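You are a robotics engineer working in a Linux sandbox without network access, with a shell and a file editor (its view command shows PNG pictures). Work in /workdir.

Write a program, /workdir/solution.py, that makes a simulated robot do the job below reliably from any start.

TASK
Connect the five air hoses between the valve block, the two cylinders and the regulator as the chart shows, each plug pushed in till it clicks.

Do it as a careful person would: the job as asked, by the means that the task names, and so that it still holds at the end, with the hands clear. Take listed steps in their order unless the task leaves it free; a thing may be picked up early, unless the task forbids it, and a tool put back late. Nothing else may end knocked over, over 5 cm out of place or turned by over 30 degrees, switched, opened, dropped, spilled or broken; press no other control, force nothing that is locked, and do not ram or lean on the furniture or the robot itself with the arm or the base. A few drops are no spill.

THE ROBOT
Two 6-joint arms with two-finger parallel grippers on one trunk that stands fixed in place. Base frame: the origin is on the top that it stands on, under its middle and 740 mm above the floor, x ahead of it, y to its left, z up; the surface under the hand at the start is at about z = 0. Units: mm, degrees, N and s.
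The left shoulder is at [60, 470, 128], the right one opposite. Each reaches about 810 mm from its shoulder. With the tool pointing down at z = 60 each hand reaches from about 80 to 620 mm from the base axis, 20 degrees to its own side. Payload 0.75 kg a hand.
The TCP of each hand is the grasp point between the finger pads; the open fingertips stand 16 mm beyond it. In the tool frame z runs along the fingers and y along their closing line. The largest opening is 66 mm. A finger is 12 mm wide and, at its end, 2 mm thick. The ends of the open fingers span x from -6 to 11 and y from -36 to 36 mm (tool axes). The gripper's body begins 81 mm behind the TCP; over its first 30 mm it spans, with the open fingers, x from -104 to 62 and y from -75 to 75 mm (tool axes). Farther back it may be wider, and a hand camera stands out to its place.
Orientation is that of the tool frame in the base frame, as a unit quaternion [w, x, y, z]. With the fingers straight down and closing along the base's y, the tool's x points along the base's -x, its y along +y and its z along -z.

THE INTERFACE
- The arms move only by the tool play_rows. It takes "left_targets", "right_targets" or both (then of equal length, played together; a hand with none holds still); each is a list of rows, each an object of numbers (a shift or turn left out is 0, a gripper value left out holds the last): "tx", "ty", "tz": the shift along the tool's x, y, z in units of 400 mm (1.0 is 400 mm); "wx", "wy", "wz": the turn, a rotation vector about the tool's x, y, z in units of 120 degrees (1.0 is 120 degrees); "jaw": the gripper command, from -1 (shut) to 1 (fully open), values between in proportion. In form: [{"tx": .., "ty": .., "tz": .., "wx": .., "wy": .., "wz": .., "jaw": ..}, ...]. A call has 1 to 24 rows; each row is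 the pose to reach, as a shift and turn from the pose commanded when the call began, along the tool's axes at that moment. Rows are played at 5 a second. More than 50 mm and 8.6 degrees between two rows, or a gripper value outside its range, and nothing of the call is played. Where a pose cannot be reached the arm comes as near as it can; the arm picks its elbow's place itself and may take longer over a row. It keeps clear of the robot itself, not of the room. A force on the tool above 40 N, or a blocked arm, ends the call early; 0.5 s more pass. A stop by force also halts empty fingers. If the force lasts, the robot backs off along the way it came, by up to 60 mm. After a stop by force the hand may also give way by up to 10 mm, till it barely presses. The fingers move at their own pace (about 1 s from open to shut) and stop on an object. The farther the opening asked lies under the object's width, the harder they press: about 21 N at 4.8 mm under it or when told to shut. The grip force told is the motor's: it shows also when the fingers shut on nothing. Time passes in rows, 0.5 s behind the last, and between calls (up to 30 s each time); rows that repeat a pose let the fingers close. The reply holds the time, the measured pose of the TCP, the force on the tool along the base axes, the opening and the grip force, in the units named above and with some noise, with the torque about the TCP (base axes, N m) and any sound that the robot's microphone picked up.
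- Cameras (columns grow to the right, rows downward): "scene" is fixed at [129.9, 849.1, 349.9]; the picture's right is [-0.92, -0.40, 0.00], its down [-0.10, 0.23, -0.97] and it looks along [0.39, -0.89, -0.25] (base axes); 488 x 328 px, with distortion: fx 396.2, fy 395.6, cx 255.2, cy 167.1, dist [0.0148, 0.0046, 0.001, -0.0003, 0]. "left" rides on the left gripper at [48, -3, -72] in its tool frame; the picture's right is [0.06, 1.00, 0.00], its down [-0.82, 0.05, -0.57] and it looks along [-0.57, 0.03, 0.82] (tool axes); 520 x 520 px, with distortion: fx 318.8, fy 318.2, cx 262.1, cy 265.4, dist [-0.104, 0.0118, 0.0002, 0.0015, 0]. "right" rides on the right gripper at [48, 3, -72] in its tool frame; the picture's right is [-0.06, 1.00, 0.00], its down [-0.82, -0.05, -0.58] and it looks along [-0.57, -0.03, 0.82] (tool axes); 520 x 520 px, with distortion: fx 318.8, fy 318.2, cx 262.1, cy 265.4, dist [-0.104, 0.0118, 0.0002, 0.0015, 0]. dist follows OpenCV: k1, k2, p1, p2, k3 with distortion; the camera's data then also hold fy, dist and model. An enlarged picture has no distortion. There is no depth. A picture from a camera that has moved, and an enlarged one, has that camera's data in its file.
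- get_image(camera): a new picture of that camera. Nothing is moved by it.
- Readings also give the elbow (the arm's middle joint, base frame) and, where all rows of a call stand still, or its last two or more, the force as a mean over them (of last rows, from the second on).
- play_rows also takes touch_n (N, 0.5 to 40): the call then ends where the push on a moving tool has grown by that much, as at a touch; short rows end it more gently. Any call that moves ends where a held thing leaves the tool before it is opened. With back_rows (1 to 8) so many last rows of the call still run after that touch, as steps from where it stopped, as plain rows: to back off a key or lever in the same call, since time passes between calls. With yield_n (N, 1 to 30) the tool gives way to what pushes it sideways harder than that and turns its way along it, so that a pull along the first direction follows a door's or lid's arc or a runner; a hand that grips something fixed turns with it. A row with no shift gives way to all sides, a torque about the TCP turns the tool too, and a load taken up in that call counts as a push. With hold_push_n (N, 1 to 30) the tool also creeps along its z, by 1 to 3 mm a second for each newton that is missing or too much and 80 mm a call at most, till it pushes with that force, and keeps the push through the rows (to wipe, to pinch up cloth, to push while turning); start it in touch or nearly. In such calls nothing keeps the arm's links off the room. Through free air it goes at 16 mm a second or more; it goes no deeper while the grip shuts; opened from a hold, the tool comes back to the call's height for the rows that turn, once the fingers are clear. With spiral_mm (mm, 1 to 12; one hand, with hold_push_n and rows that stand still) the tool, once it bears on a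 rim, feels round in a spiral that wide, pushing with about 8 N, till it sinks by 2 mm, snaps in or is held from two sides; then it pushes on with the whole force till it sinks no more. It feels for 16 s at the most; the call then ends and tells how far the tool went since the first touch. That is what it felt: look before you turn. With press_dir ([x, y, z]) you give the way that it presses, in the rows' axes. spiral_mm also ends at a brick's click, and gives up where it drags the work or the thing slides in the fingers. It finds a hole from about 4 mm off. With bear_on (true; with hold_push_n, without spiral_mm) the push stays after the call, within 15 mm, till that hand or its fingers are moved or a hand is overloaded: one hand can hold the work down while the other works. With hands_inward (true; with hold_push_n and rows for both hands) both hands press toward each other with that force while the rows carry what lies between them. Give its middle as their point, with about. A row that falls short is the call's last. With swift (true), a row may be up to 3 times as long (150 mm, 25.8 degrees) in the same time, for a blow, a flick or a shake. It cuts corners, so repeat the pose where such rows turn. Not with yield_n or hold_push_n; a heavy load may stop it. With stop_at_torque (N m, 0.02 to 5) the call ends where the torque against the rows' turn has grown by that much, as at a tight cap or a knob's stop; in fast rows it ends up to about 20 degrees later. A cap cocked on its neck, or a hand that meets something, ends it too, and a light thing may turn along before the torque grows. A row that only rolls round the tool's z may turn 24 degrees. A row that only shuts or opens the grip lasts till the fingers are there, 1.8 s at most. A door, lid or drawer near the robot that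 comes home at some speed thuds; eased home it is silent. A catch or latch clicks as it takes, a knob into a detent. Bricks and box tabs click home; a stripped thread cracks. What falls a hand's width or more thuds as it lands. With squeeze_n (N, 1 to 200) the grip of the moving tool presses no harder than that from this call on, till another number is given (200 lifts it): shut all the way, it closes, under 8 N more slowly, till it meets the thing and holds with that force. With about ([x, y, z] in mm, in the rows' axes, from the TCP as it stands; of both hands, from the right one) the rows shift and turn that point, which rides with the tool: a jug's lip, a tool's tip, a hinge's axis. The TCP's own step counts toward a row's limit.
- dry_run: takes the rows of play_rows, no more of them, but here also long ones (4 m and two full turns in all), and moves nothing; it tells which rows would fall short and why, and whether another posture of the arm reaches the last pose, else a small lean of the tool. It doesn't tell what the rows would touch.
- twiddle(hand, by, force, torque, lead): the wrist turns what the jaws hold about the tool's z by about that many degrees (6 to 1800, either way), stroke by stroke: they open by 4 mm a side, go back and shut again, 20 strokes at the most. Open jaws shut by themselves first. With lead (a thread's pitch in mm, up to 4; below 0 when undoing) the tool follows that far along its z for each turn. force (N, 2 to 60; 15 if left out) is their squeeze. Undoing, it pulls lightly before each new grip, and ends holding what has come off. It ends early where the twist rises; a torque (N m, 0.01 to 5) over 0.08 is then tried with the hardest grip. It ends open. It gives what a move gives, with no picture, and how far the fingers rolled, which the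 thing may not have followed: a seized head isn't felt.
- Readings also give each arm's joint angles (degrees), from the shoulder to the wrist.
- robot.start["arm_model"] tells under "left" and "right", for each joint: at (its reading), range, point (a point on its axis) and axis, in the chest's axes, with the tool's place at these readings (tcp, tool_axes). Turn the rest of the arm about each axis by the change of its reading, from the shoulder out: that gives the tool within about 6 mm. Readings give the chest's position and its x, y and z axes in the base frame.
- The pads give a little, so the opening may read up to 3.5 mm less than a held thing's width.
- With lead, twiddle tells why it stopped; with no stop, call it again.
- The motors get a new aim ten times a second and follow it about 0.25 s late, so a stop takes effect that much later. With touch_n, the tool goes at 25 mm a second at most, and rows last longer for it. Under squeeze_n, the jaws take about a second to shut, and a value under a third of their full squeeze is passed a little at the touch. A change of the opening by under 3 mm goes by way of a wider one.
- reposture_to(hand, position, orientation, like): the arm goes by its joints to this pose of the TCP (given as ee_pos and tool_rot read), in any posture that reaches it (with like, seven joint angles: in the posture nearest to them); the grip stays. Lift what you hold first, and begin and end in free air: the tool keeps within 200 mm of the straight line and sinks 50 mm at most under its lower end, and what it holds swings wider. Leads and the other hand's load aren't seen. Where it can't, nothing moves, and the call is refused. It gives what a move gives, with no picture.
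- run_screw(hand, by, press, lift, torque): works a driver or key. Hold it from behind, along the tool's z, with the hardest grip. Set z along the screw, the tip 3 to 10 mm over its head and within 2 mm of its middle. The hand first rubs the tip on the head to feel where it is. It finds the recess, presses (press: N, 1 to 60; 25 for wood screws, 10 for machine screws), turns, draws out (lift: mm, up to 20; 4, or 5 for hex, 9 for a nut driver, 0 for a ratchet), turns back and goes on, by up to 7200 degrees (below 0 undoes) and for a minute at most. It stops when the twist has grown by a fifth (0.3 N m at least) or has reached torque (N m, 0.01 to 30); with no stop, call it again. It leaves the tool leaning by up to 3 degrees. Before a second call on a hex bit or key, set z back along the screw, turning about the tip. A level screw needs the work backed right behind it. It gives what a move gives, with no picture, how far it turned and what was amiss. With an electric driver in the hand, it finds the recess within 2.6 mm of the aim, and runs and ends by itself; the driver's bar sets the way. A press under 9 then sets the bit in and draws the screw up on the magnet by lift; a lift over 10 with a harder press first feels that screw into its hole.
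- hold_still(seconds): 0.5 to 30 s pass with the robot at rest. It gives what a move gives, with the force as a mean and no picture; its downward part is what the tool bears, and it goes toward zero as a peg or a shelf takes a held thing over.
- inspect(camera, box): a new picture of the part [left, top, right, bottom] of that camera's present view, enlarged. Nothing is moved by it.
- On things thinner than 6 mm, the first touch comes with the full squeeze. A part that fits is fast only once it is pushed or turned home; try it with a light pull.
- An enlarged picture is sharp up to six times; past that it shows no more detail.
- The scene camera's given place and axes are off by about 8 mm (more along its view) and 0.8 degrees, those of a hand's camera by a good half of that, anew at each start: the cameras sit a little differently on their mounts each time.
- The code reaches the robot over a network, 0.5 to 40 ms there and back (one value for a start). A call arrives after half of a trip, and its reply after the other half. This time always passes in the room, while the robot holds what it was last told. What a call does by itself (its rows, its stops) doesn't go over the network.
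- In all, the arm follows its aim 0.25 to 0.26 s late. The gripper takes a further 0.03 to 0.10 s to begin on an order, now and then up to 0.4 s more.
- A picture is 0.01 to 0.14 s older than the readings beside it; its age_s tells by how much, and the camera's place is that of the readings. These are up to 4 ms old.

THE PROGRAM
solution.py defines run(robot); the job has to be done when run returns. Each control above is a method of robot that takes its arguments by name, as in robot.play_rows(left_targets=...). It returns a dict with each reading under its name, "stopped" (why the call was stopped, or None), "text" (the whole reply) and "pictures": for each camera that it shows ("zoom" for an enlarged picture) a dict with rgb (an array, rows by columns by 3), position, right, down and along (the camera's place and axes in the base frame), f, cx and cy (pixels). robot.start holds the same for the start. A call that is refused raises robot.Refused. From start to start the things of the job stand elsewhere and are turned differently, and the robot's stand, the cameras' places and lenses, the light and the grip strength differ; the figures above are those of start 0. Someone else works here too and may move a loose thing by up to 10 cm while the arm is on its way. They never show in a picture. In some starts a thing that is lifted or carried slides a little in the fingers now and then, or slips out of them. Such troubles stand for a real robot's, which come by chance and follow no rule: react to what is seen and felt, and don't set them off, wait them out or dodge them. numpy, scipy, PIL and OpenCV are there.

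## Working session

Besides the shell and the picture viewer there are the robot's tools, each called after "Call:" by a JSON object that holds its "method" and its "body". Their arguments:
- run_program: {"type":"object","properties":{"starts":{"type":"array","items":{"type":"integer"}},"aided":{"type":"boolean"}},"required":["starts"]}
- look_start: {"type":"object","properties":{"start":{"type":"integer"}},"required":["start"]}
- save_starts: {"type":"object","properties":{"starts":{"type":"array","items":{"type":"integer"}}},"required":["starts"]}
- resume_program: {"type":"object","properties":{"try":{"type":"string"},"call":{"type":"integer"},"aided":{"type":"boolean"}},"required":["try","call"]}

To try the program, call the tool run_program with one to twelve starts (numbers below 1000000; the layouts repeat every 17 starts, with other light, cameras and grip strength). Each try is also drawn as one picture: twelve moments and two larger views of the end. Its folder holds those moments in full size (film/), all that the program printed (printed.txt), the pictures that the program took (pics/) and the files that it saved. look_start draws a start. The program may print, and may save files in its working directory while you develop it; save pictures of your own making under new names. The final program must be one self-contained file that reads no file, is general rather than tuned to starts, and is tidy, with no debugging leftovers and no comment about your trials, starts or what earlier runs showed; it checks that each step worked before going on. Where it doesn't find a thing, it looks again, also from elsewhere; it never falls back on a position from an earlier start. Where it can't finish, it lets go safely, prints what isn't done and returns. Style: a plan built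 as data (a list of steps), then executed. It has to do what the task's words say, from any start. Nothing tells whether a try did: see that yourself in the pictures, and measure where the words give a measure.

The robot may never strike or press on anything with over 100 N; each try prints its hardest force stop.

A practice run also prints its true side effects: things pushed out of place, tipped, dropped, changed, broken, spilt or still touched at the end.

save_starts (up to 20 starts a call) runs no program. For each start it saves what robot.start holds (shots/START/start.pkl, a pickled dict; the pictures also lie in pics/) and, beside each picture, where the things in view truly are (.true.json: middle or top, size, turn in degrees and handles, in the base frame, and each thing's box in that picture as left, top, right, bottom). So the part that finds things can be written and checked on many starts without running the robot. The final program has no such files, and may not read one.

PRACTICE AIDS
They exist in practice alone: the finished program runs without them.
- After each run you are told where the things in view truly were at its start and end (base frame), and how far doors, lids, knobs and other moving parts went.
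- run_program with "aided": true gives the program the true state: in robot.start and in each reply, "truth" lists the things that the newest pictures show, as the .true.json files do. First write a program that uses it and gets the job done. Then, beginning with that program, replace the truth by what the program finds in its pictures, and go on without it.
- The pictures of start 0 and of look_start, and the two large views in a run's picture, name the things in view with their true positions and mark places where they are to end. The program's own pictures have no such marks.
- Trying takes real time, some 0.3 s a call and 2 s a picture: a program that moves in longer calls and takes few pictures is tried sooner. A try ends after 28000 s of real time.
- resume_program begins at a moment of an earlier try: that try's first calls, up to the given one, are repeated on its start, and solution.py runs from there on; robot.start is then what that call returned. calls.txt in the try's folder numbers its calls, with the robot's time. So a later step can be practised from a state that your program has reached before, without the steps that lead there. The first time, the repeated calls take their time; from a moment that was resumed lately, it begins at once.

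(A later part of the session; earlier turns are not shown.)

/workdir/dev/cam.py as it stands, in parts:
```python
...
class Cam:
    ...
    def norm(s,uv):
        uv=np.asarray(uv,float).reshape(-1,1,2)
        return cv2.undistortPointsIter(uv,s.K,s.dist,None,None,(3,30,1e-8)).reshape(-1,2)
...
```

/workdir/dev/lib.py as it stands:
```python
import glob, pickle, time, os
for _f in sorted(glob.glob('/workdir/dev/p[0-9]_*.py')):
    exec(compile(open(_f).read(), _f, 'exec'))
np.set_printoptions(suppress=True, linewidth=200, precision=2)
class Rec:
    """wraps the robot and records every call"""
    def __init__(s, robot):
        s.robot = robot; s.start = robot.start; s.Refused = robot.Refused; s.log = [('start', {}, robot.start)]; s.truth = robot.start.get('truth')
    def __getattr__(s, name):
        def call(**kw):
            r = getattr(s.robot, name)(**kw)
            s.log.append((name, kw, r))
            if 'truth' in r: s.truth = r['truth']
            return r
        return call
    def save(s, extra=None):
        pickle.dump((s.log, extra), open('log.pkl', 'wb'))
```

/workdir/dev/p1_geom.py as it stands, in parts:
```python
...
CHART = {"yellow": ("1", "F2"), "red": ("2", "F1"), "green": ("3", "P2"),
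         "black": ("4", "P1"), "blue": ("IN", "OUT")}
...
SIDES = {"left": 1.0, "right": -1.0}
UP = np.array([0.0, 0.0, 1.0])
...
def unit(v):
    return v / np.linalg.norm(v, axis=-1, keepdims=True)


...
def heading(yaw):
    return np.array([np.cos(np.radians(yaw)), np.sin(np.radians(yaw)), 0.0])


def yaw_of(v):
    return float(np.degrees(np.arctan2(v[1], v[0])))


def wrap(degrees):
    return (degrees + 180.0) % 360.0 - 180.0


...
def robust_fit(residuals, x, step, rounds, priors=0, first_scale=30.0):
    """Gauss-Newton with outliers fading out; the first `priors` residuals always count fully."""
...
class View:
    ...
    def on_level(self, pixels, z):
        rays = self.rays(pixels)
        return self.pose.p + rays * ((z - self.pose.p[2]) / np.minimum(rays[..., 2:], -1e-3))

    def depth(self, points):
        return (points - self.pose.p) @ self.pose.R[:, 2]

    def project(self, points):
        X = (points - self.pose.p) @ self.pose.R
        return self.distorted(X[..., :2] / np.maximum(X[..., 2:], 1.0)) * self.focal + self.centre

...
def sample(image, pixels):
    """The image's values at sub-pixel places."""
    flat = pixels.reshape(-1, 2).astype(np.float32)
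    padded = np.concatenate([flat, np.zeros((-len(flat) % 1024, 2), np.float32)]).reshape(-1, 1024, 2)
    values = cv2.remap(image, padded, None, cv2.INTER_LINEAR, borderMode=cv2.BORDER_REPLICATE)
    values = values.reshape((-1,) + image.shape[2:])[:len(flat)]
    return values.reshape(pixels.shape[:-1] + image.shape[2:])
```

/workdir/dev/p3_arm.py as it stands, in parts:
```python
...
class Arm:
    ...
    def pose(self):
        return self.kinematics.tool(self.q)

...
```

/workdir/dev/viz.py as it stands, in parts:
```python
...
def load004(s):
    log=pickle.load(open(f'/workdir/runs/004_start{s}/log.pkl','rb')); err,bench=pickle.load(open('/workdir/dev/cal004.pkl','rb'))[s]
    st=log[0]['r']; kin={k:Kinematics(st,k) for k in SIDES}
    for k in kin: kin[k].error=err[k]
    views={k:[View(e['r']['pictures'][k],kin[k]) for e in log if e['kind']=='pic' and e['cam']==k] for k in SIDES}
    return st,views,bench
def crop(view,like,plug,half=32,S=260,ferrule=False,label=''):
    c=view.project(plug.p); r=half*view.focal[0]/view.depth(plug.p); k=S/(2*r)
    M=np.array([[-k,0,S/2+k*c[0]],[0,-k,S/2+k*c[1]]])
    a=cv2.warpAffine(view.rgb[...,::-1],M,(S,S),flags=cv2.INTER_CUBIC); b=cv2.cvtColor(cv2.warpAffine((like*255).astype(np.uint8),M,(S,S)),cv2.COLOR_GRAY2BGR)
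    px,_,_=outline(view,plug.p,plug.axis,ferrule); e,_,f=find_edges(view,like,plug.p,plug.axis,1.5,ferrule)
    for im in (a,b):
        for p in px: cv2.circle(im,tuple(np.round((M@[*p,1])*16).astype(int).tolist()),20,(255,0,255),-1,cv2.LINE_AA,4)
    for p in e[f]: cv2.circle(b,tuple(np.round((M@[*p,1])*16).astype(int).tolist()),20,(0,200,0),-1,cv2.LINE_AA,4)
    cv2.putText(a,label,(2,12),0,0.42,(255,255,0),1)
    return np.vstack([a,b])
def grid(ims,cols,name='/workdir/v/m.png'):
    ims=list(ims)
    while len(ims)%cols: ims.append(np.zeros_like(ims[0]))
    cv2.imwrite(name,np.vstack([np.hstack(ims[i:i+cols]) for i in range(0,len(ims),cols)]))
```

View /workdir/v/m.png

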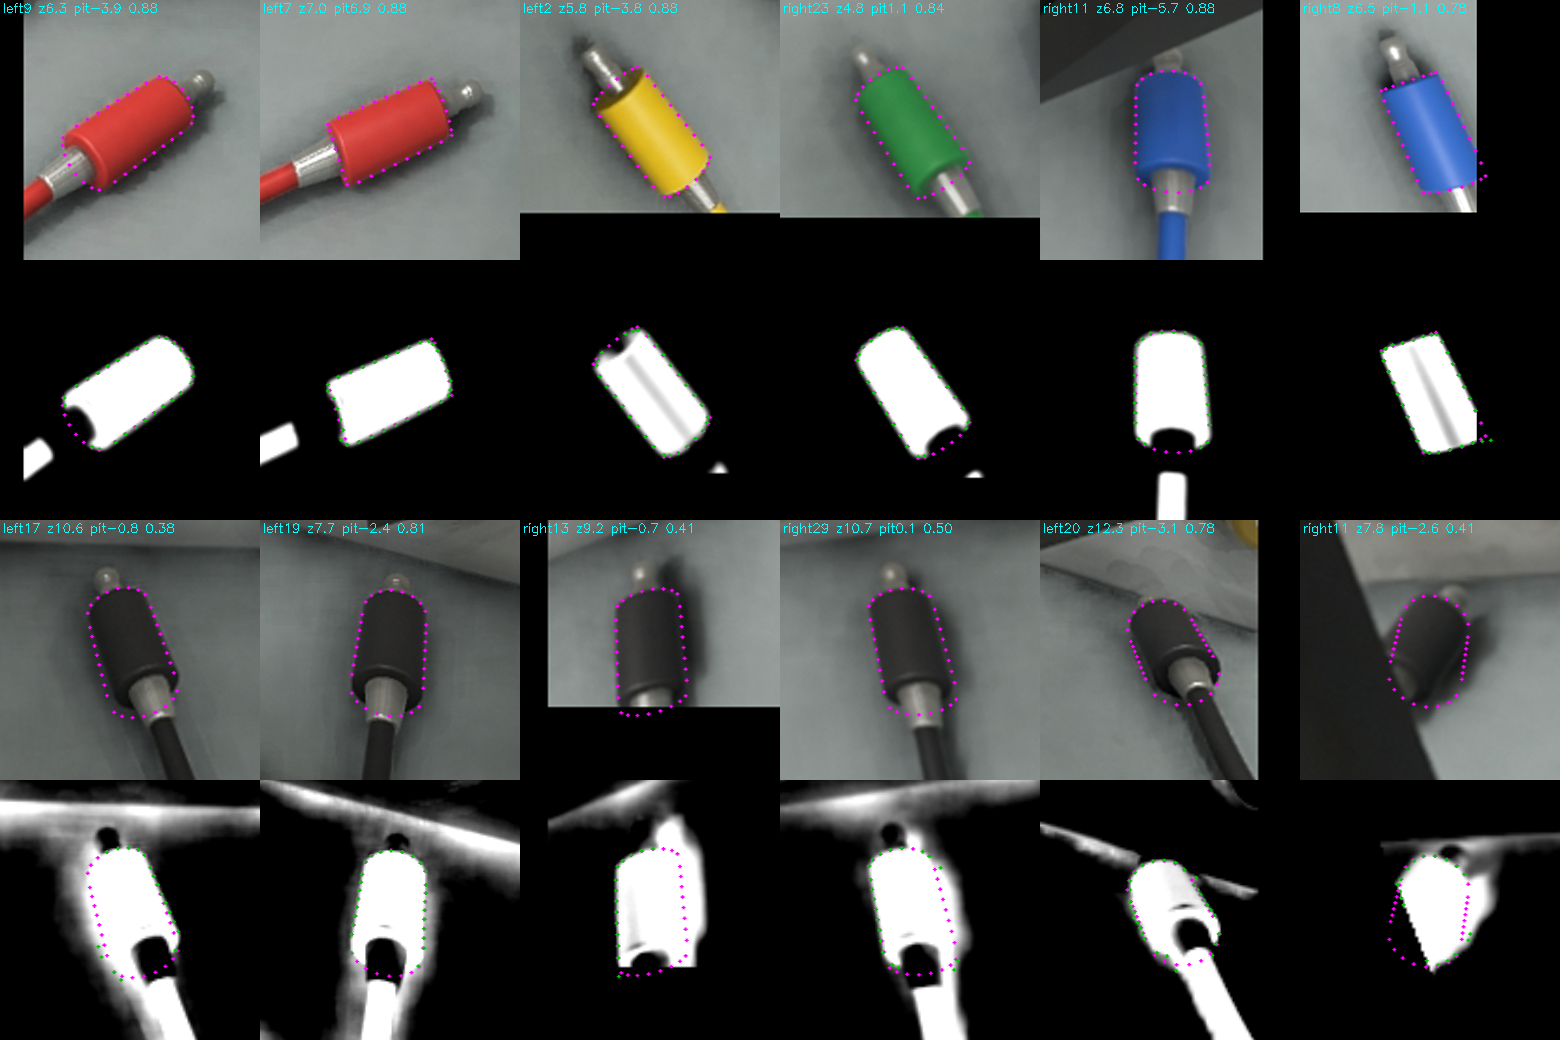

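```bash
cd /workdir; python3 - <<'E'
s=open('dev/p1_geom.py').read()
s=s.replace('''    """The image's values at sub-pixel places."""''','''    """The image's values at sub-pixel places; not-a-number outside it."""''')
s=s.replace("cv2.INTER_LINEAR, borderMode=cv2.BORDER_REPLICATE)\n    values = values.reshape((-1,) + image.shape[2:])[:len(flat)]\n    return values.reshape(pixels.shape[:-1] + image.shape[2:])","cv2.INTER_LINEAR, borderValue=np.nan)\n    return values.ravel()[:len(flat)].reshape(pixels.shape[:-1])")
open('dev/p1_geom.py','w').write(s)
E
cat > dev/p4_plugs.py <<'E'


# ---------------------------------------------------------------- seeing plugs

SLEEVE_RADIUS, SLEEVE_HALF, SLEEVE_ROUNDING = 8.4, 13.4, 1.2
FERRULE_RADIUS, FERRULE_END, HOSE_RADIUS = 4.8, -23.5, 3.0
LYING_HEIGHT = 8.5
# Each colour's shares of red, green and blue, taking the table as grey.
HUES = {"yellow": (0.50, 0.40, 0.10), "red": (0.61, 0.20, 0.19), "green": (0.23, 0.49, 0.28),
        "blue": (0.18, 0.29, 0.53)}

Plug = namedtuple("Plug", "colour p axis")  # the sleeve's middle and the way that the stem points
Outline = namedtuple("Outline", "pixels normals shown scale")


class Eye:
    """What stays the same in a hand camera's pictures: the table's colour and the open fingers."""

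    def __init__(self, views):
        light = np.percentile([view.rgb.max(2) for view in views], 75, axis=0)
        near = np.concatenate([view.rgb[:190:4, ::4].reshape(-1, 3) for view in views])
        self.table = np.median(near, axis=0).astype(np.float32)
        dark = cv2.morphologyEx((light < 0.55 * self.table.max()).astype(np.uint8), cv2.MORPH_OPEN, np.ones((5, 5)))
        _, labels, stats, _ = cv2.connectedComponentsWithStats(dark)
        fingers = np.zeros_like(dark)
        for label in 1 + np.flatnonzero(stats[1:, cv2.CC_STAT_AREA] > 4000):
            cv2.fillConvexPoly(fingers, cv2.convexHull(np.argwhere(labels == label)[:, ::-1].astype(np.int32)), 1)
        self.fingers = cv2.dilate(fingers, np.ones((7, 7))) > 0

    def likeness(self, view, colour, open_fingers=True):
        """How much (0 to 1) each pixel has of a hose's colour; not-a-number on the open fingers."""
        image = cv2.GaussianBlur(view.rgb.astype(np.float32), (0, 0), view.focal[0] / 500) / self.table + 0.03
        level = image.mean(2)
        tint = image / (3 * level[..., None]) - 1 / 3
        if colour == "black":
            neutral = np.clip((0.13 - np.linalg.norm(tint, axis=2)) / 0.04, 0, 1)
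            likeness = neutral * np.clip(-np.log(level) / 1.2, -0.2, 1.3)
        else:
            hue = np.array(HUES[colour], np.float32) - 1 / 3
            along = tint @ hue / (hue @ hue)
            across = np.linalg.norm(tint - along[..., None] * hue, axis=2) / np.linalg.norm(hue)
            likeness = np.clip((along - 0.1) / 0.75, 0, 1) * np.clip((0.25 + 0.3 * along - across) / 0.15, 0, 1)
        return np.where(self.fingers & open_fingers, np.nan, likeness).astype(np.float32)


def direction(yaw, pitch):
    yaw, pitch = np.radians(yaw), np.radians(pitch)
    return np.stack([np.cos(yaw) * np.cos(pitch), np.sin(yaw) * np.cos(pitch), np.sin(pitch) + 0 * yaw], -1)


def angles_of(axis):
    return yaw_of(axis), float(np.degrees(np.arcsin(axis[2])))


def outline(view, p, axis):
    """Where a plug's colour ends in a view: points, their outward normals, which show, px per mm."""
    p, axis = p[..., None, :], axis[..., None, :]
    apart = view.pose.p - p
    along = np.sum(apart * axis, -1, keepdims=True)
    across = apart - along * axis
    distance = np.linalg.norm(across, axis=-1, keepdims=True)
    near, side = across / distance, np.cross(axis, across / distance)
    radius, half = SLEEVE_RADIUS - SLEEVE_ROUNDING, SLEEVE_HALF - SLEEVE_ROUNDING
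    flank, arc = np.arccos(np.minimum(SLEEVE_RADIUS / distance, 1)), np.radians(np.linspace(-70, 70, 8))[:, None]
    parts = []  # place along the axis, radius, angle round it, rim or not, colour inside (1) or outside, shown
    for way in (1, -1):
        faces = way * along > half
        parts += [(np.linspace(-0.9, 0.9, 8)[:, None] * half, radius, way * flank, False, 1, True),
                  (way * half, radius, arc + np.pi * faces, True, 1, ~faces | (np.abs(arc) > 0.7)),
                  (FERRULE_END - np.array([[2.0], [4.0], [6.0]]), HOSE_RADIUS, way * np.pi / 2, False, 1, True)]
    parts += [(-SLEEVE_HALF, FERRULE_RADIUS, arc[1:-1], True, -1, -along > SLEEVE_HALF + 0.25 * distance),
              (FERRULE_END, HOSE_RADIUS, arc[2:-2], True, 1, along < distance)]
    columns = []
    for place, size, angle, is_rim, way, shown in parts:
        middle, radial = p + place * axis, near * np.cos(angle) + side * np.sin(angle)
        point = middle + size * radial
        pixel = view.project(point)
        tangent = view.project(point + 0.1 * (np.cross(axis, radial) if is_rim else axis)) - pixel
        normal = unit(tangent[..., ::-1] * [1, -1] + 1e-9)
        within = p if size == radius else middle - way * axis * 4 * is_rim
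        normal *= -way * np.sign(np.sum(normal * (view.project(within) - pixel), -1, keepdims=True))
        if size == radius:
            pixel = pixel + normal * SLEEVE_ROUNDING * view.focal[0] / view.depth(point)[..., None]
        columns.append((pixel, normal, np.broadcast_to(shown, pixel.shape[:-1] + (1,))))
    pixels, normals, shown = (np.concatenate(column, -2) for column in zip(*columns))
    return Outline(pixels, normals, shown[..., 0], view.focal[0] / view.depth(p)[..., None])


def agreement(likeness, edge, shifts=0.0):
    """How well (up to 1) the colour ends along an outline, shifted by so many pixels."""
    reach = edge.normals * np.maximum(1.1 * edge.scale, 1.6)
    inside, outside = (sample(likeness, edge.pixels + shifts + way * reach) for way in (-1, 1))
    votes = np.tanh((inside - outside) / 0.3) * np.clip(inside / 0.6, 0, 1)
    return np.sum(np.nan_to_num(votes) * edge.shown, -1) / edge.shown.sum(-1)


def find_edges(likeness, edge, reach):
    """The outline with each point moved to where the colour truly ends, within `reach` mm."""
    scale = edge.scale.item()
    step = max(0.2 * scale, 0.5)
    count = round(reach * scale / step) + 3
    offsets = step * np.arange(-count, count + 1)
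    line = edge.pixels[:, None] + offsets[:, None] * edge.normals[:, None]
    beside = 0.5 * scale * edge.normals[:, None, ::-1] * [1, -1]
    profile = np.mean([sample(likeness, line + way * beside) for way in (-1, 0, 1)], axis=0)
    drop = np.nan_to_num(profile[:, :-6] - profile[:, 6:])
    best = (drop / (1 + (offsets[3:-3] / (reach * scale)) ** 2)).argmax(1)
    window = np.nan_to_num(np.take_along_axis(profile, best[:, None] + np.arange(7), 1))
    fall = np.maximum(-np.diff(window), 0) ** 2 + 1e-9
    place = offsets[best] + step * (fall @ np.arange(0.5, 6)) / fall.sum(1)
    found = edge.shown & (fall.sum(1) > 0.003) & (drop.max(1) > 0.1) & (window[:, 0] > 0.4)
    return edge._replace(pixels=edge.pixels + place[:, None] * edge.normals, shown=found)


def fit_plug(sights, guess, priors):
    """Fits a plug to its edges in (view, likeness) pairs; gives it and each view's share of outline."""
    x = np.r_[guess.p, angles_of(guess.axis), 0.0]  # the last is the blur's swelling of the outline, px

    def outlines(x):
        return [outline(view, x[:3], direction(*x[3:5])) for view, _ in sights]

    def misses(x):
        return [(np.sum((edge.pixels - seen.pixels) * seen.normals, 1) + x[5])[seen.shown]
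                / max(0.15 * edge.scale.item(), 0.35) for edge, seen in zip(outlines(x), edges)]

    def residuals(x):
        return np.concatenate([priors(x[:3], direction(*x[3:5])), [x[5] / 0.3], *misses(x)])

    for reach in (2.5, 1.3, 1.0):
        edges = [find_edges(likeness, edge, reach) for (_, likeness), edge in zip(sights, outlines(x))]
        x = robust_fit(residuals, x, 1e-3, 2, len(priors(guess.p, guess.axis)) + 1, 3 * reach)
    shares = [np.sum(np.abs(miss) < 3) / edge.shown.sum() for miss, edge in zip(misses(x), outlines(x))]
    return Plug(guess.colour, x[:3], direction(*x[3:5])), shares


def lying_near(guess, leeway=1.0):
    """What is known beforehand of a plug that lies on the table."""
    def priors(p, axis):
        return np.r_[(p[:2] - guess.p[:2]) / 10, (p[2] - LYING_HEIGHT) / (0.3 * leeway), axis[2] / (0.005 * leeway),
                     (axis[:2] - guess.axis[:2]) / 0.5]
    return priors


def find_plugs(view, likeness, colour, may_lie):
    """The plugs of a colour that lie on the table in a view, each with the share seen of its outline."""
    thickness = cv2.distanceTransform((likeness > 0.6).astype(np.uint8), cv2.DIST_L2, 5)
    peaks = np.argwhere((thickness >= 2.5) & (thickness == cv2.dilate(thickness, np.ones((7, 7)))))
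    places = view.on_level(peaks[:, ::-1], LYING_HEIGHT)
    radii = thickness[tuple(peaks.T)] * view.depth(places) / view.focal[0]
    likely = (radii > 4.2) & (radii < 18) & (view.depth(places) < 420) & may_lie(places)
    shifts = np.array([(x, y, 0) for x in np.arange(-12, 12.1, 1.5) for y in np.arange(-12, 12.1, 1.5)])
    axes = direction(np.arange(-180, 180, 7.5), 0.0)
    tried, found = [], []
    for place in places[likely][np.argsort(-radii[likely])]:
        if len(tried) == 15 or any(np.linalg.norm(place - other) < 8 for other in tried):
            continue
        tried.append(place)
        moved = (view.project(place + shifts) - view.project(place))[:, None, None]
        scores = agreement(likeness, outline(view, *np.broadcast_arrays(place, axes)), moved)
        i, j = np.unravel_index(scores.argmax(), scores.shape)
        if scores[i, j] > 0.35:
            guess = Plug(colour, place + shifts[i], axes[j])
            plug, (share,) = fit_plug([(view, likeness)], guess, lying_near(guess))
            found.append((plug, share))
    found.sort(key=lambda entry: -entry[1])
    return [(plug, share) for i, (plug, share) in enumerate(found)
            if share > 0.5 and all(np.linalg.norm(plug.p - other.p) > 15 for other, _ in found[:i])]


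def find_held_plug(view, likeness, guess):
    """Measures the plug between the fingers; gives it and the share seen of its outline."""
    tool = view.tool
    x, y, z = tool.R.T
    flat = unit(guess.axis - y * (guess.axis @ y))
    middle = guess.p - y * ((guess.p - tool.p) @ y)
    steps = np.arange(-12, 12.1, 1.0)
    places = middle + (steps[:, None, None] * x + steps[:, None] * z).reshape(-1, 1, 3)
    tilts = np.radians(np.arange(-32, 33, 4.0))[:, None]
    axes = flat * np.cos(tilts) + np.cross(y, flat) * np.sin(tilts)
    scores = agreement(likeness, outline(view, *np.broadcast_arrays(places, axes)))
    scores -= 0.004 * np.linalg.norm(places - middle, axis=2) + 0.1 * np.abs(tilts.T)
    i, j = np.unravel_index(scores.argmax(), scores.shape)

    def priors(p, axis):
        return np.r_[(p - tool.p) @ y / 0.5, axis @ y / 0.01, (p - places[i, 0]) / 3, (axis - axes[j]) / 0.1]

    plug, (share,) = fit_plug([(view, likeness)], Plug(guess.colour, places[i, 0], axes[j]), priors)
    return plug, share
E
python3 - <<'E'
s=open('/workdir/dev/viz.py').read()
s=s.replace("px,_,_=outline(view,plug.p,plug.axis,ferrule); e,_,f=find_edges(view,like,plug.p,plug.axis,1.5,ferrule)","o=outline(view,plug.p,plug.axis); px=o.pixels[o.shown]; e,_,f,_=find_edges(like,o,1.0)")
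s=s.replace("(like*255).astype(np.uint8)","(np.clip(np.nan_to_num(like,nan=.2)/1.3,0,1)*255).astype(np.uint8)")
open('/workdir/dev/viz.py','w').write(s)
E
cat > dev/t1.py <<'E'
import sys; sys.path.insert(0,'/workdir/dev')
from viz import *
bad=[];miss=[]
for s in (0,1,2):
    st,views,bench=load004(s)
    T=[t for t in st['truth'] if 'plug' in t['name']]
    for t in T: t['d']=heading(t['yaw']+90); t['c']=np.array(t['centre'])-1.5*t['d']
    t0=time.time(); n=0; R=[]
    for k in SIDES:
        eye=Eye(views[k])
        for vi,v in list(enumerate(views[k]))[:30]:
            n+=1
            for col in CHART:
                like=eye.likeness(v,col)
                R.append((k,vi,v,col,like,find_plugs(v,like,col,lambda P:(P[:,0]<bench[0]+5)&(P[:,0]>150)&(abs(P[:,1])<550))))
    dt=(time.time()-t0)/n
    pairs=[(p.p,min([t for t in T if t['name'].startswith(r[3])],key=lambda t:np.linalg.norm(t['c']-p.p))['c']) for r in R for p,sh in r[5] if sh>.8]
    A=np.array([p[0][:2] for p in pairs]); B=np.array([p[1][:2] for p in pairs])
    M,_=cv2.estimateAffinePartial2D(B,A,ransacReprojThreshold=3); dy=np.degrees(np.arctan2(M[1,0],M[0,0]))
    for t in T: t['c'][:2]=M@[*t['c'][:2],1]; t['c'][2]=8.5
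    errs={c:[] for c in CHART}
    for k,vi,v,col,like,F in R:
        own=[t for t in T if t['name'].startswith(col)]; hit=set()
        for p,sh in F:
            t=min(own,key=lambda t:np.linalg.norm(t['c']-p.p)); d=t['d']; c=t['c']
            e=np.r_[(p.p-c)@d,(p.p-c)@np.cross(UP,d),p.p[2]-8.5,wrap(yaw_of(p.axis)-t['yaw']-90-dy),angles_of(p.axis)[1],sh]
            if np.abs(e[:3]).max()>3.5 or abs(e[3])>8: bad.append(crop(v,like,p,S=130,label=f'{s}{k[0]}{vi} {sh:.2f} {np.abs(e[:3]).max():.0f}'))
            else: errs[col].append(e); hit.add(id(t))
        for t in own:
            px=v.project(t['c']+np.array([[0,0,0],[24,0,0],[-24,0,0],[0,12,0],[0,-12,0]]))
            if id(t) not in hit and np.isfinite(sample(like,px)).all() and 0<v.depth(t['c'])<350: miss.append(crop(v,like,Plug(col,t['c'],t['d']),S=130,label=f'M{s}{k[0]}{vi}'))
    print('start',s,'time/view',dt)
    for c,e in errs.items(): print('  ',c,len(e),'mean',np.mean(e,0),'sd',np.std(e,0))
print('bad',len(bad),'miss',len(miss)); grid(bad[:24]+miss[:24],12)
E
python3 dev/t1.py 2>&1 | head -40
```

```text
start 0 time/view 2.0380037426948547
   yellow 36 mean [ 0.12  0.01 -0.15 -1.24 -0.05  0.85] sd [0.27 0.74 0.12 0.98 0.12 0.11]
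   red 17 mean [ 0.36  0.01 -0.1   0.79 -0.    0.87] sd [0.12 0.34 0.12 0.42 0.05 0.12]
   green 22 mean [-0.23  0.24 -0.03 -0.3   0.01  0.85] sd [0.29 0.44 0.17 1.11 0.12 0.14]
   black 58 mean [-0.2   0.04 -0.06 -0.15 -0.09  0.88] sd [0.4  0.57 0.09 1.19 0.11 0.1 ]
   blue 27 mean [ 0.35 -0.08 -0.17 -0.56 -0.23  0.85] sd [0.38 0.31 0.2  1.11 0.27 0.12]
start 1 time/view 1.2987558046976726
   yellow 40 mean [ 0.19  0.21 -0.12 -0.04 -0.03  0.92] sd [0.36 0.32 0.13 0.59 0.12 0.08]
   red 18 mean [-0.25 -0.13 -0.07  0.73  0.02  0.9 ] sd [0.3  0.17 0.08 0.46 0.08 0.09]
   green 19 mean [-0.16  0.   -0.22 -0.04 -0.03  0.85] sd [0.44 0.4  0.18 0.6  0.13 0.16]
   black 47 mean [ 0.04 -0.11 -0.09  0.32 -0.08  0.9 ] sd [0.36 0.42 0.12 0.7  0.15 0.11]
   blue 18 mean [-0.2   0.01  0.02  0.14 -0.    0.9 ] sd [0.31 0.39 0.07 0.44 0.08 0.1 ]
start 2 time/view 1.2954135855038962
   yellow 35 mean [-0.17  0.09 -0.09 -0.23 -0.08  0.86] sd [0.33 0.38 0.15 0.66 0.1  0.1 ]
   red 34 mean [-0.07  0.09 -0.08 -0.02 -0.    0.9 ] sd [0.28 0.4  0.09 0.34 0.12 0.1 ]
   green 24 mean [-0.05  0.27 -0.12  0.17 -0.02  0.92] sd [0.17 0.38 0.13 0.56 0.08 0.08]
   black 42 mean [ 0.13 -0.26 -0.09 -0.57 -0.11  0.86] sd [0.35 0.64 0.15 1.36 0.14 0.14]
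   blue 5 mean [ 0.21  0.05 -0.1  -0.29 -0.05  0.81] sd [0.29 0.29 0.15 0.5  0.13 0.17]
bad 100 miss 40
```

View /workdir/v/m.png

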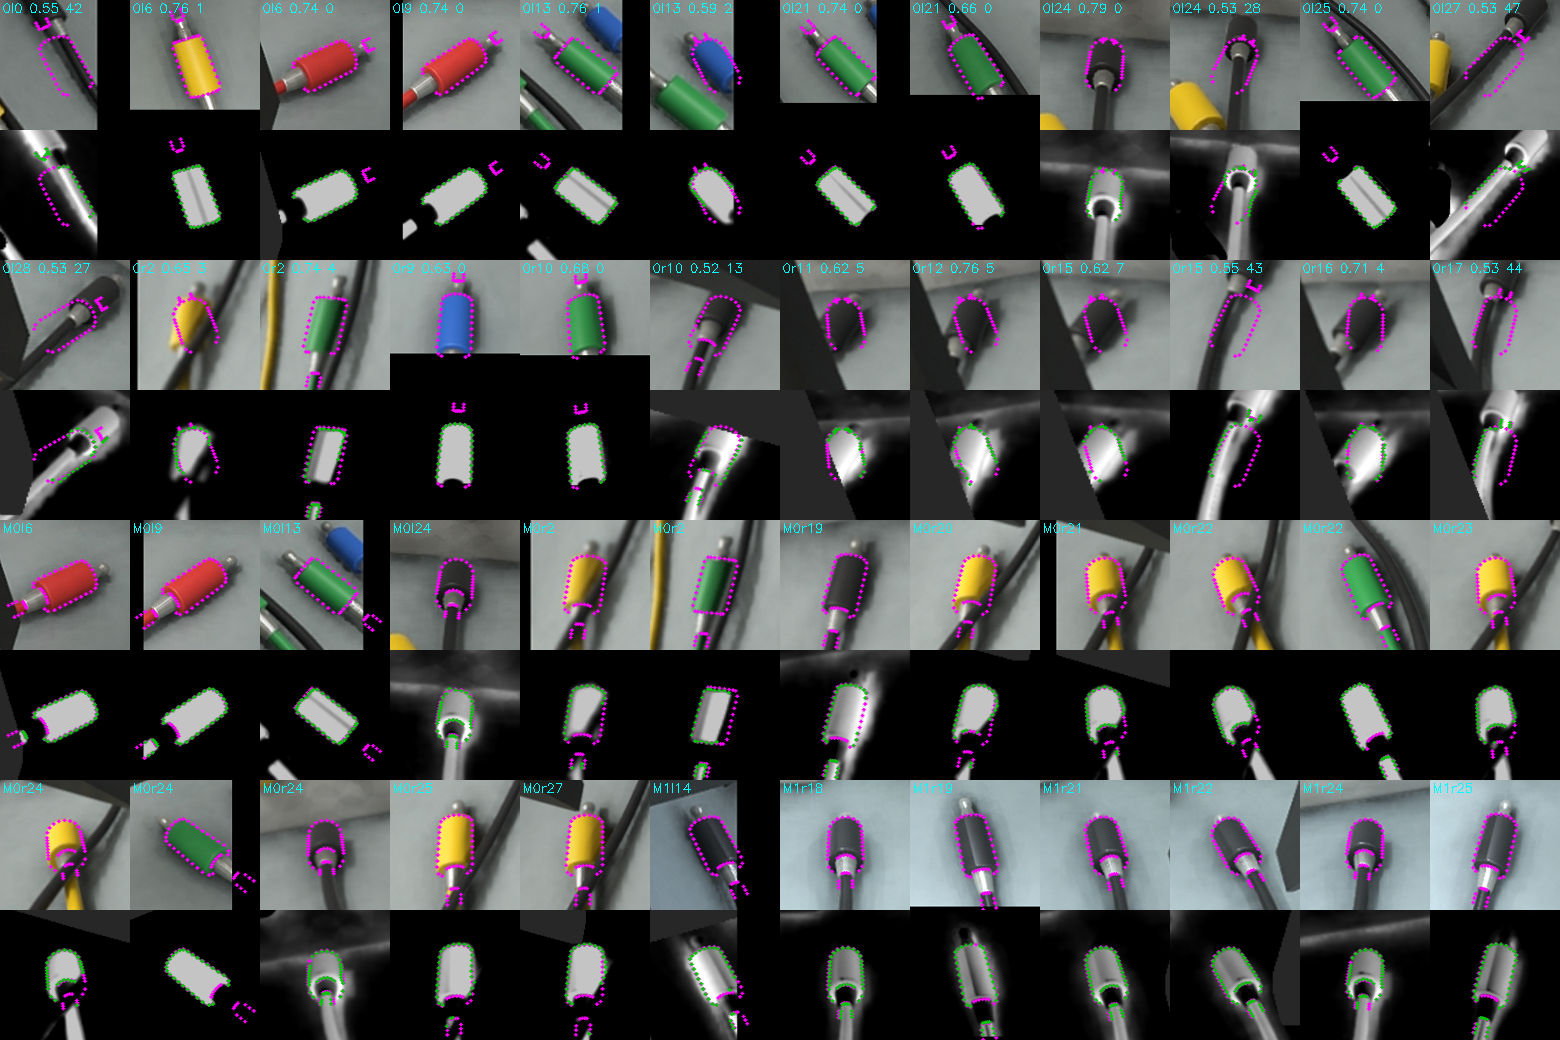

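```bash
cd /workdir; python3 - <<'E'
s=open('dev/p4_plugs.py').read()
a=s.index('def find_plugs('); b=s.index('def find_held_plug(')
new='''def sleeve_places(view, likeness):
    """Places on the table where the colour is as thick as a sleeve, the thickest first."""
    blobs = []
    for level in (0.75, 0.55, 0.35):
        thickness = cv2.distanceTransform((likeness > level).astype(np.uint8), cv2.DIST_L2, 5)
        peaks = np.argwhere((thickness >= 2.5) & (thickness == cv2.dilate(thickness, np.ones((7, 7)))))
        places = view.on_level(peaks[:, ::-1], LYING_HEIGHT)
        radii = thickness[tuple(peaks.T)] * view.depth(places) / view.focal[0]
        likely = (radii > 4.2) & (radii < 18) & (view.depth(places) < 420)
        blobs.append(places[likely][np.argsort(-radii[likely])])
    return np.concatenate(blobs)


def filling(view, likeness, p, axis, shifts=0.0):
    """How much (up to 1) of a sleeve's body has the colour."""
    side = unit(np.cross(axis, view.pose.p - p))
    points = np.stack([p + along * axis + across * side for along in (-5, 0, 5, 10) for across in (-5, 0, 5)], -2)
    return np.clip(np.nan_to_num(sample(likeness, view.project(points) + shifts)) / 0.4, 0, 1).mean(-1)


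def facing_forward(view, likeness, plug):
    """The plug, turned so that it points away from its hose; in doubt, toward the bench."""
    side = unit(np.cross(UP, plug.axis))
    lengths, bends = np.linspace(26, 50, 9)[:, None], np.linspace(-0.25, 0.25, 9)[:, None, None]
    hose = []
    for way in (-1, 1):
        points = plug.p + way * lengths * plug.axis + bends * (lengths - 18) * side - UP
        middle, *flanks = (sample(likeness, view.project(points + shift * side)) for shift in (0, 7, -7))
        hose.append(np.nan_to_num(np.clip(middle - np.maximum(*flanks), 0, 0.5), nan=0.1).mean(1).max())
    return plug._replace(axis=plug.axis * (1 if hose[0] - hose[1] + 0.15 * plug.axis[0] > 0 else -1))


def find_plugs(view, likeness, colour, may_lie):
    """The plugs of a colour that lie on the table in a view, each with the share seen of its outline."""
    shifts = np.array([(x, y, 0) for x in np.arange(-10.5, 11, 1.5) for y in np.arange(-10.5, 11, 1.5)])
    axes = direction(np.arange(-180, 180, 7.5), 0.0)
    places, tried, found = sleeve_places(view, likeness), [], []
    for place in places[may_lie(places)]:
        if len(tried) == 20 or any(np.linalg.norm(place - other) < 8 for other in tried):
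            continue
        tried.append(place)
        moved = (view.project(place + shifts) - view.project(place))[:, None, None]
        middles = np.broadcast_to(place, axes.shape)
        filled = filling(view, likeness, middles, axes, moved)
        scores = agreement(likeness, outline(view, middles, axes), moved) * filled ** 2
        i, j = np.unravel_index(scores.argmax(), scores.shape)
        if scores[i, j] > 0.25:
            guess = facing_forward(view, likeness, Plug(colour, place + shifts[i], axes[j]))
            plug, (share,) = fit_plug([(view, likeness)], guess, lying_near(guess))
            found.append((plug, share * filling(view, likeness, plug.p, plug.axis) ** 2))
    found.sort(key=lambda entry: -entry[1])
    return [(plug, share) for i, (plug, share) in enumerate(found)
            if share > 0.35 and all(np.linalg.norm(plug.p - other.p) > 15 for other, _ in found[:i])]


'''
s=s[:a]+new+s[b:]
s=s.replace("np.clip(inside / 0.6, 0, 1)","np.clip(inside / 0.5, 0, 1)").replace("(window[:, 0] > 0.4)","(window[:, 0] > 0.3)")
open('dev/p4_plugs.py','w').write(s)
t=open('dev/t1.py').read()
t=t.replace("bad.append(crop(v,like,p,S=130,label=f'{s}{k[0]}{vi} {sh:.2f} {np.abs(e[:3]).max():.0f}'))","bad.append((sh,crop(v,like,p,S=130,label=f'{s}{k[0]}{vi} {sh:.2f} {np.abs(e[:3]).max():.0f}')))")
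t=t.replace("grid(bad[:24]+miss[:24],12)","bad.sort(key=lambda b:-b[0]); print(np.histogram([b[0] for b in bad],[.3,.4,.5,.6,.7,.8,1])[0]); grid([b[1] for b in bad[:24]]+miss[:12],12)")
open('dev/t1.py','w').write(t)
E
python3 dev/t1.py 2>&1 | head -40
```

```text
start 0 time/view 2.984214202562968
   yellow 45 mean [ 0.22  0.04 -0.13 -1.18 -0.04  0.81] sd [0.39 0.69 0.12 0.94 0.11 0.14]
   red 18 mean [ 0.33 -0.01 -0.1   0.77 -0.02  0.88] sd [0.14 0.35 0.11 0.41 0.06 0.1 ]
   green 35 mean [-0.26  0.22 -0.04 -0.04 -0.    0.76] sd [0.29 0.37 0.13 0.73 0.11 0.19]
   black 59 mean [-0.18  0.07 -0.06 -0.1  -0.07  0.89] sd [0.39 0.54 0.09 1.11 0.12 0.09]
   blue 28 mean [ 0.27 -0.04 -0.16 -0.6  -0.21  0.82] sd [0.41 0.32 0.2  1.08 0.27 0.17]
start 1 time/view 2.362574064731598
   yellow 49 mean [ 0.21  0.18 -0.1  -0.02 -0.02  0.86] sd [0.36 0.33 0.13 0.58 0.11 0.14]
   red 20 mean [-0.26 -0.14 -0.07  0.74  0.01  0.85] sd [0.29 0.17 0.08 0.52 0.08 0.16]
   green 22 mean [-0.12  0.03 -0.2  -0.16 -0.02  0.8 ] sd [0.45 0.39 0.17 0.59 0.13 0.19]
   black 60 mean [-0.03 -0.04 -0.08  0.06 -0.05  0.88] sd [0.51 0.66 0.13 1.27 0.18 0.14]
   blue 18 mean [-0.18  0.09  0.02  0.15 -0.    0.86] sd [0.31 0.39 0.07 0.43 0.08 0.17]
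start 2 time/view 2.7574214577674865
   yellow 38 mean [-0.16  0.13 -0.09 -0.22 -0.07  0.83] sd [0.32 0.36 0.14 0.66 0.11 0.13]
   red 36 mean [-0.14  0.06 -0.08 -0.04 -0.01  0.88] sd [0.22 0.32 0.09 0.32 0.12 0.13]
   green 25 mean [-0.03  0.32 -0.12  0.18 -0.02  0.9 ] sd [0.2  0.39 0.13 0.54 0.08 0.11]
   black 52 mean [ 0.18 -0.32 -0.12 -0.45 -0.14  0.86] sd [0.35 0.35 0.15 1.45 0.15 0.14]
   blue 3 mean [ 0.08  0.12 -0.19 -0.02 -0.13  0.94] sd [0.18 0.19 0.12 0.47 0.11 0.06]
bad 91 miss 5
[34 35 14  7  0  1]
```

View /workdir/v/m.png

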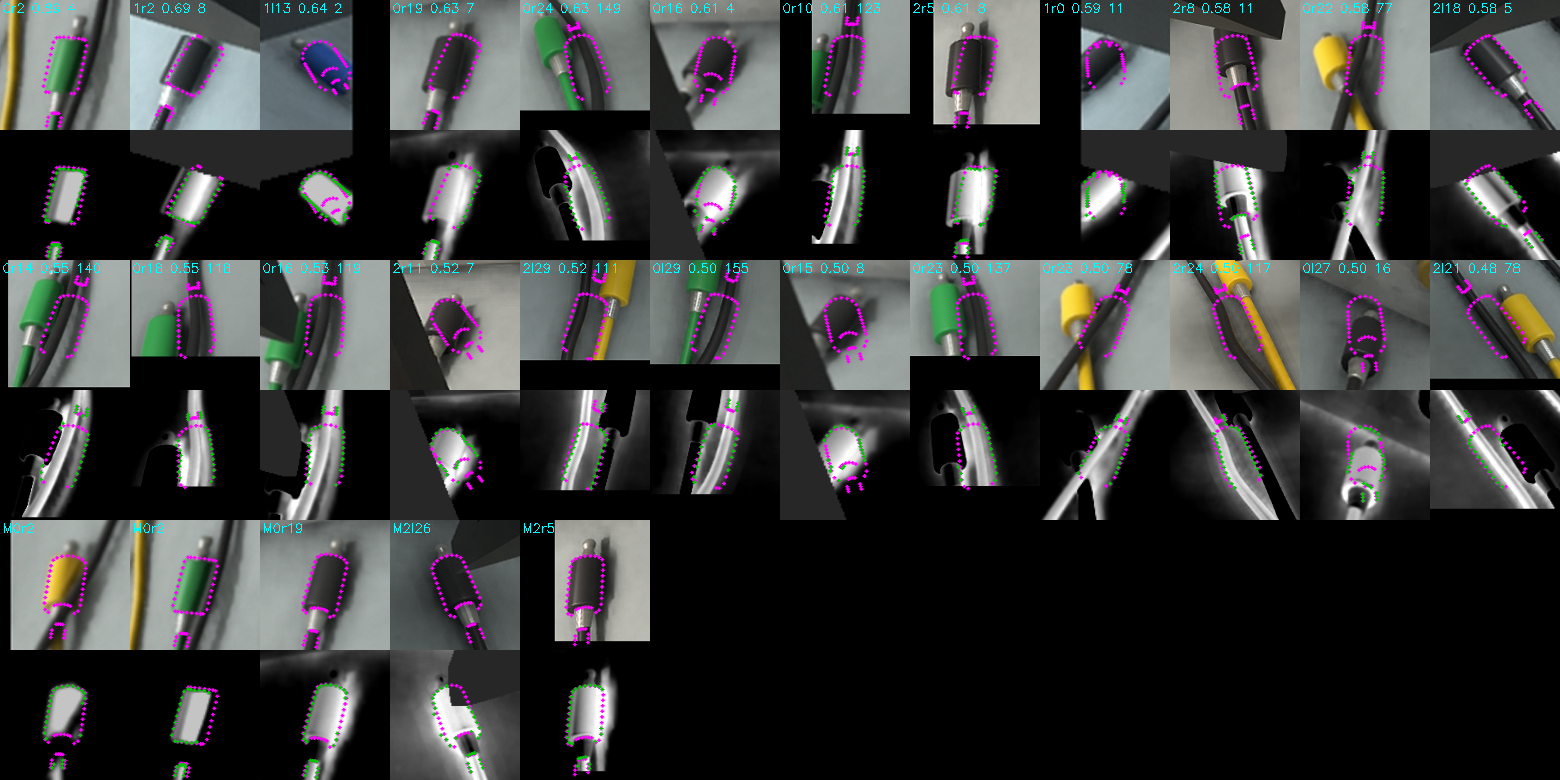

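```bash
cd /workdir; python3 - <<'E'
s=open('dev/p4_plugs.py').read()
a=s.index('def filling('); b=s.index('def facing_forward(')
new='''def filling(view, likeness, p, axis, shifts=0.0):
    """How well (up to 1) a plug's sleeve is filled with the colour, and its steel ferrule is not."""
    side = unit(np.cross(axis, view.pose.p - p))
    near = np.cross(side, axis)

    def values(places, widths, radius):
        points = np.stack([p + along * axis + across * side + radius * near for along in places for across in widths], -2)
        return sample(likeness, view.project(points) + shifts)

    sleeve = np.nan_to_num(values((-9, -3, 3, 9), (-5, 0, 5), 6.0))
    ferrule = np.nan_to_num(values((-17, -19, -21), (-1.5, 1.5), 3.5), nan=0.5)
    bare = np.clip((sleeve.mean(-1) - ferrule.mean(-1)) / 0.4, 0.2, 1)
    return np.clip(sleeve / 0.4, 0, 1).mean(-1) ** 2 * bare


'''
s=s[:a]+new+s[b:]
s=s.replace("        filled = filling(view, likeness, middles, axes, moved)\n        scores = agreement(likeness, outline(view, middles, axes), moved) * filled ** 2","        scores = agreement(likeness, outline(view, middles, axes), moved) * filling(view, likeness, middles, axes, moved)")
s=s.replace("share * filling(view, likeness, plug.p, plug.axis) ** 2","share * filling(view, likeness, plug.p, plug.axis)")
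open('dev/p4_plugs.py','w').write(s)
E
python3 dev/t1.py 2>&1 | head -40
```

```text
start 0 time/view 2.4213623960812884
   yellow 44 mean [ 0.23  0.05 -0.13 -1.15 -0.04  0.82] sd [0.38 0.7  0.12 0.94 0.11 0.13]
   red 18 mean [ 0.34 -0.01 -0.1   0.77 -0.02  0.88] sd [0.14 0.35 0.11 0.41 0.06 0.1 ]
   green 33 mean [-0.25  0.2  -0.04 -0.06 -0.    0.77] sd [0.29 0.37 0.14 0.75 0.11 0.18]
   black 59 mean [-0.19  0.08 -0.06 -0.09 -0.06  0.89] sd [0.43 0.56 0.09 1.   0.13 0.1 ]
   blue 26 mean [ 0.32 -0.07 -0.17 -0.58 -0.23  0.85] sd [0.36 0.31 0.2  1.11 0.28 0.14]
start 1 time/view 1.7777511477470398
   yellow 49 mean [ 0.21  0.18 -0.1  -0.01 -0.02  0.85] sd [0.36 0.33 0.13 0.58 0.11 0.16]
   red 19 mean [-0.27 -0.15 -0.07  0.76  0.01  0.87] sd [0.3  0.17 0.08 0.53 0.08 0.12]
   green 20 mean [-0.14 -0.02 -0.23 -0.07 -0.02  0.82] sd [0.5  0.33 0.17 0.57 0.14 0.19]
   black 59 mean [-0.03  0.01 -0.08  0.12 -0.05  0.88] sd [0.52 0.57 0.13 1.19 0.18 0.13]
   blue 17 mean [-0.2   0.11  0.02  0.13 -0.    0.89] sd [0.31 0.38 0.07 0.43 0.08 0.14]
start 2 time/view 2.0215205788612365
   yellow 36 mean [-0.16  0.13 -0.09 -0.2  -0.08  0.85] sd [0.33 0.37 0.15 0.67 0.11 0.11]
   red 36 mean [-0.14  0.06 -0.08 -0.04 -0.01  0.87] sd [0.22 0.32 0.09 0.32 0.12 0.14]
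   green 26 mean [ 0.01  0.33 -0.11  0.3  -0.01  0.88] sd [0.28 0.39 0.12 0.8  0.08 0.14]
   black 50 mean [ 0.15 -0.36 -0.11 -0.4  -0.14  0.86] sd [0.46 0.43 0.15 1.58 0.15 0.14]
   blue 4 mean [ 0.09  0.03 -0.12 -0.23 -0.07  0.79] sd [0.16 0.23 0.16 0.55 0.15 0.26]
bad 22 miss 5
[6 7 5 2 0 2]
```

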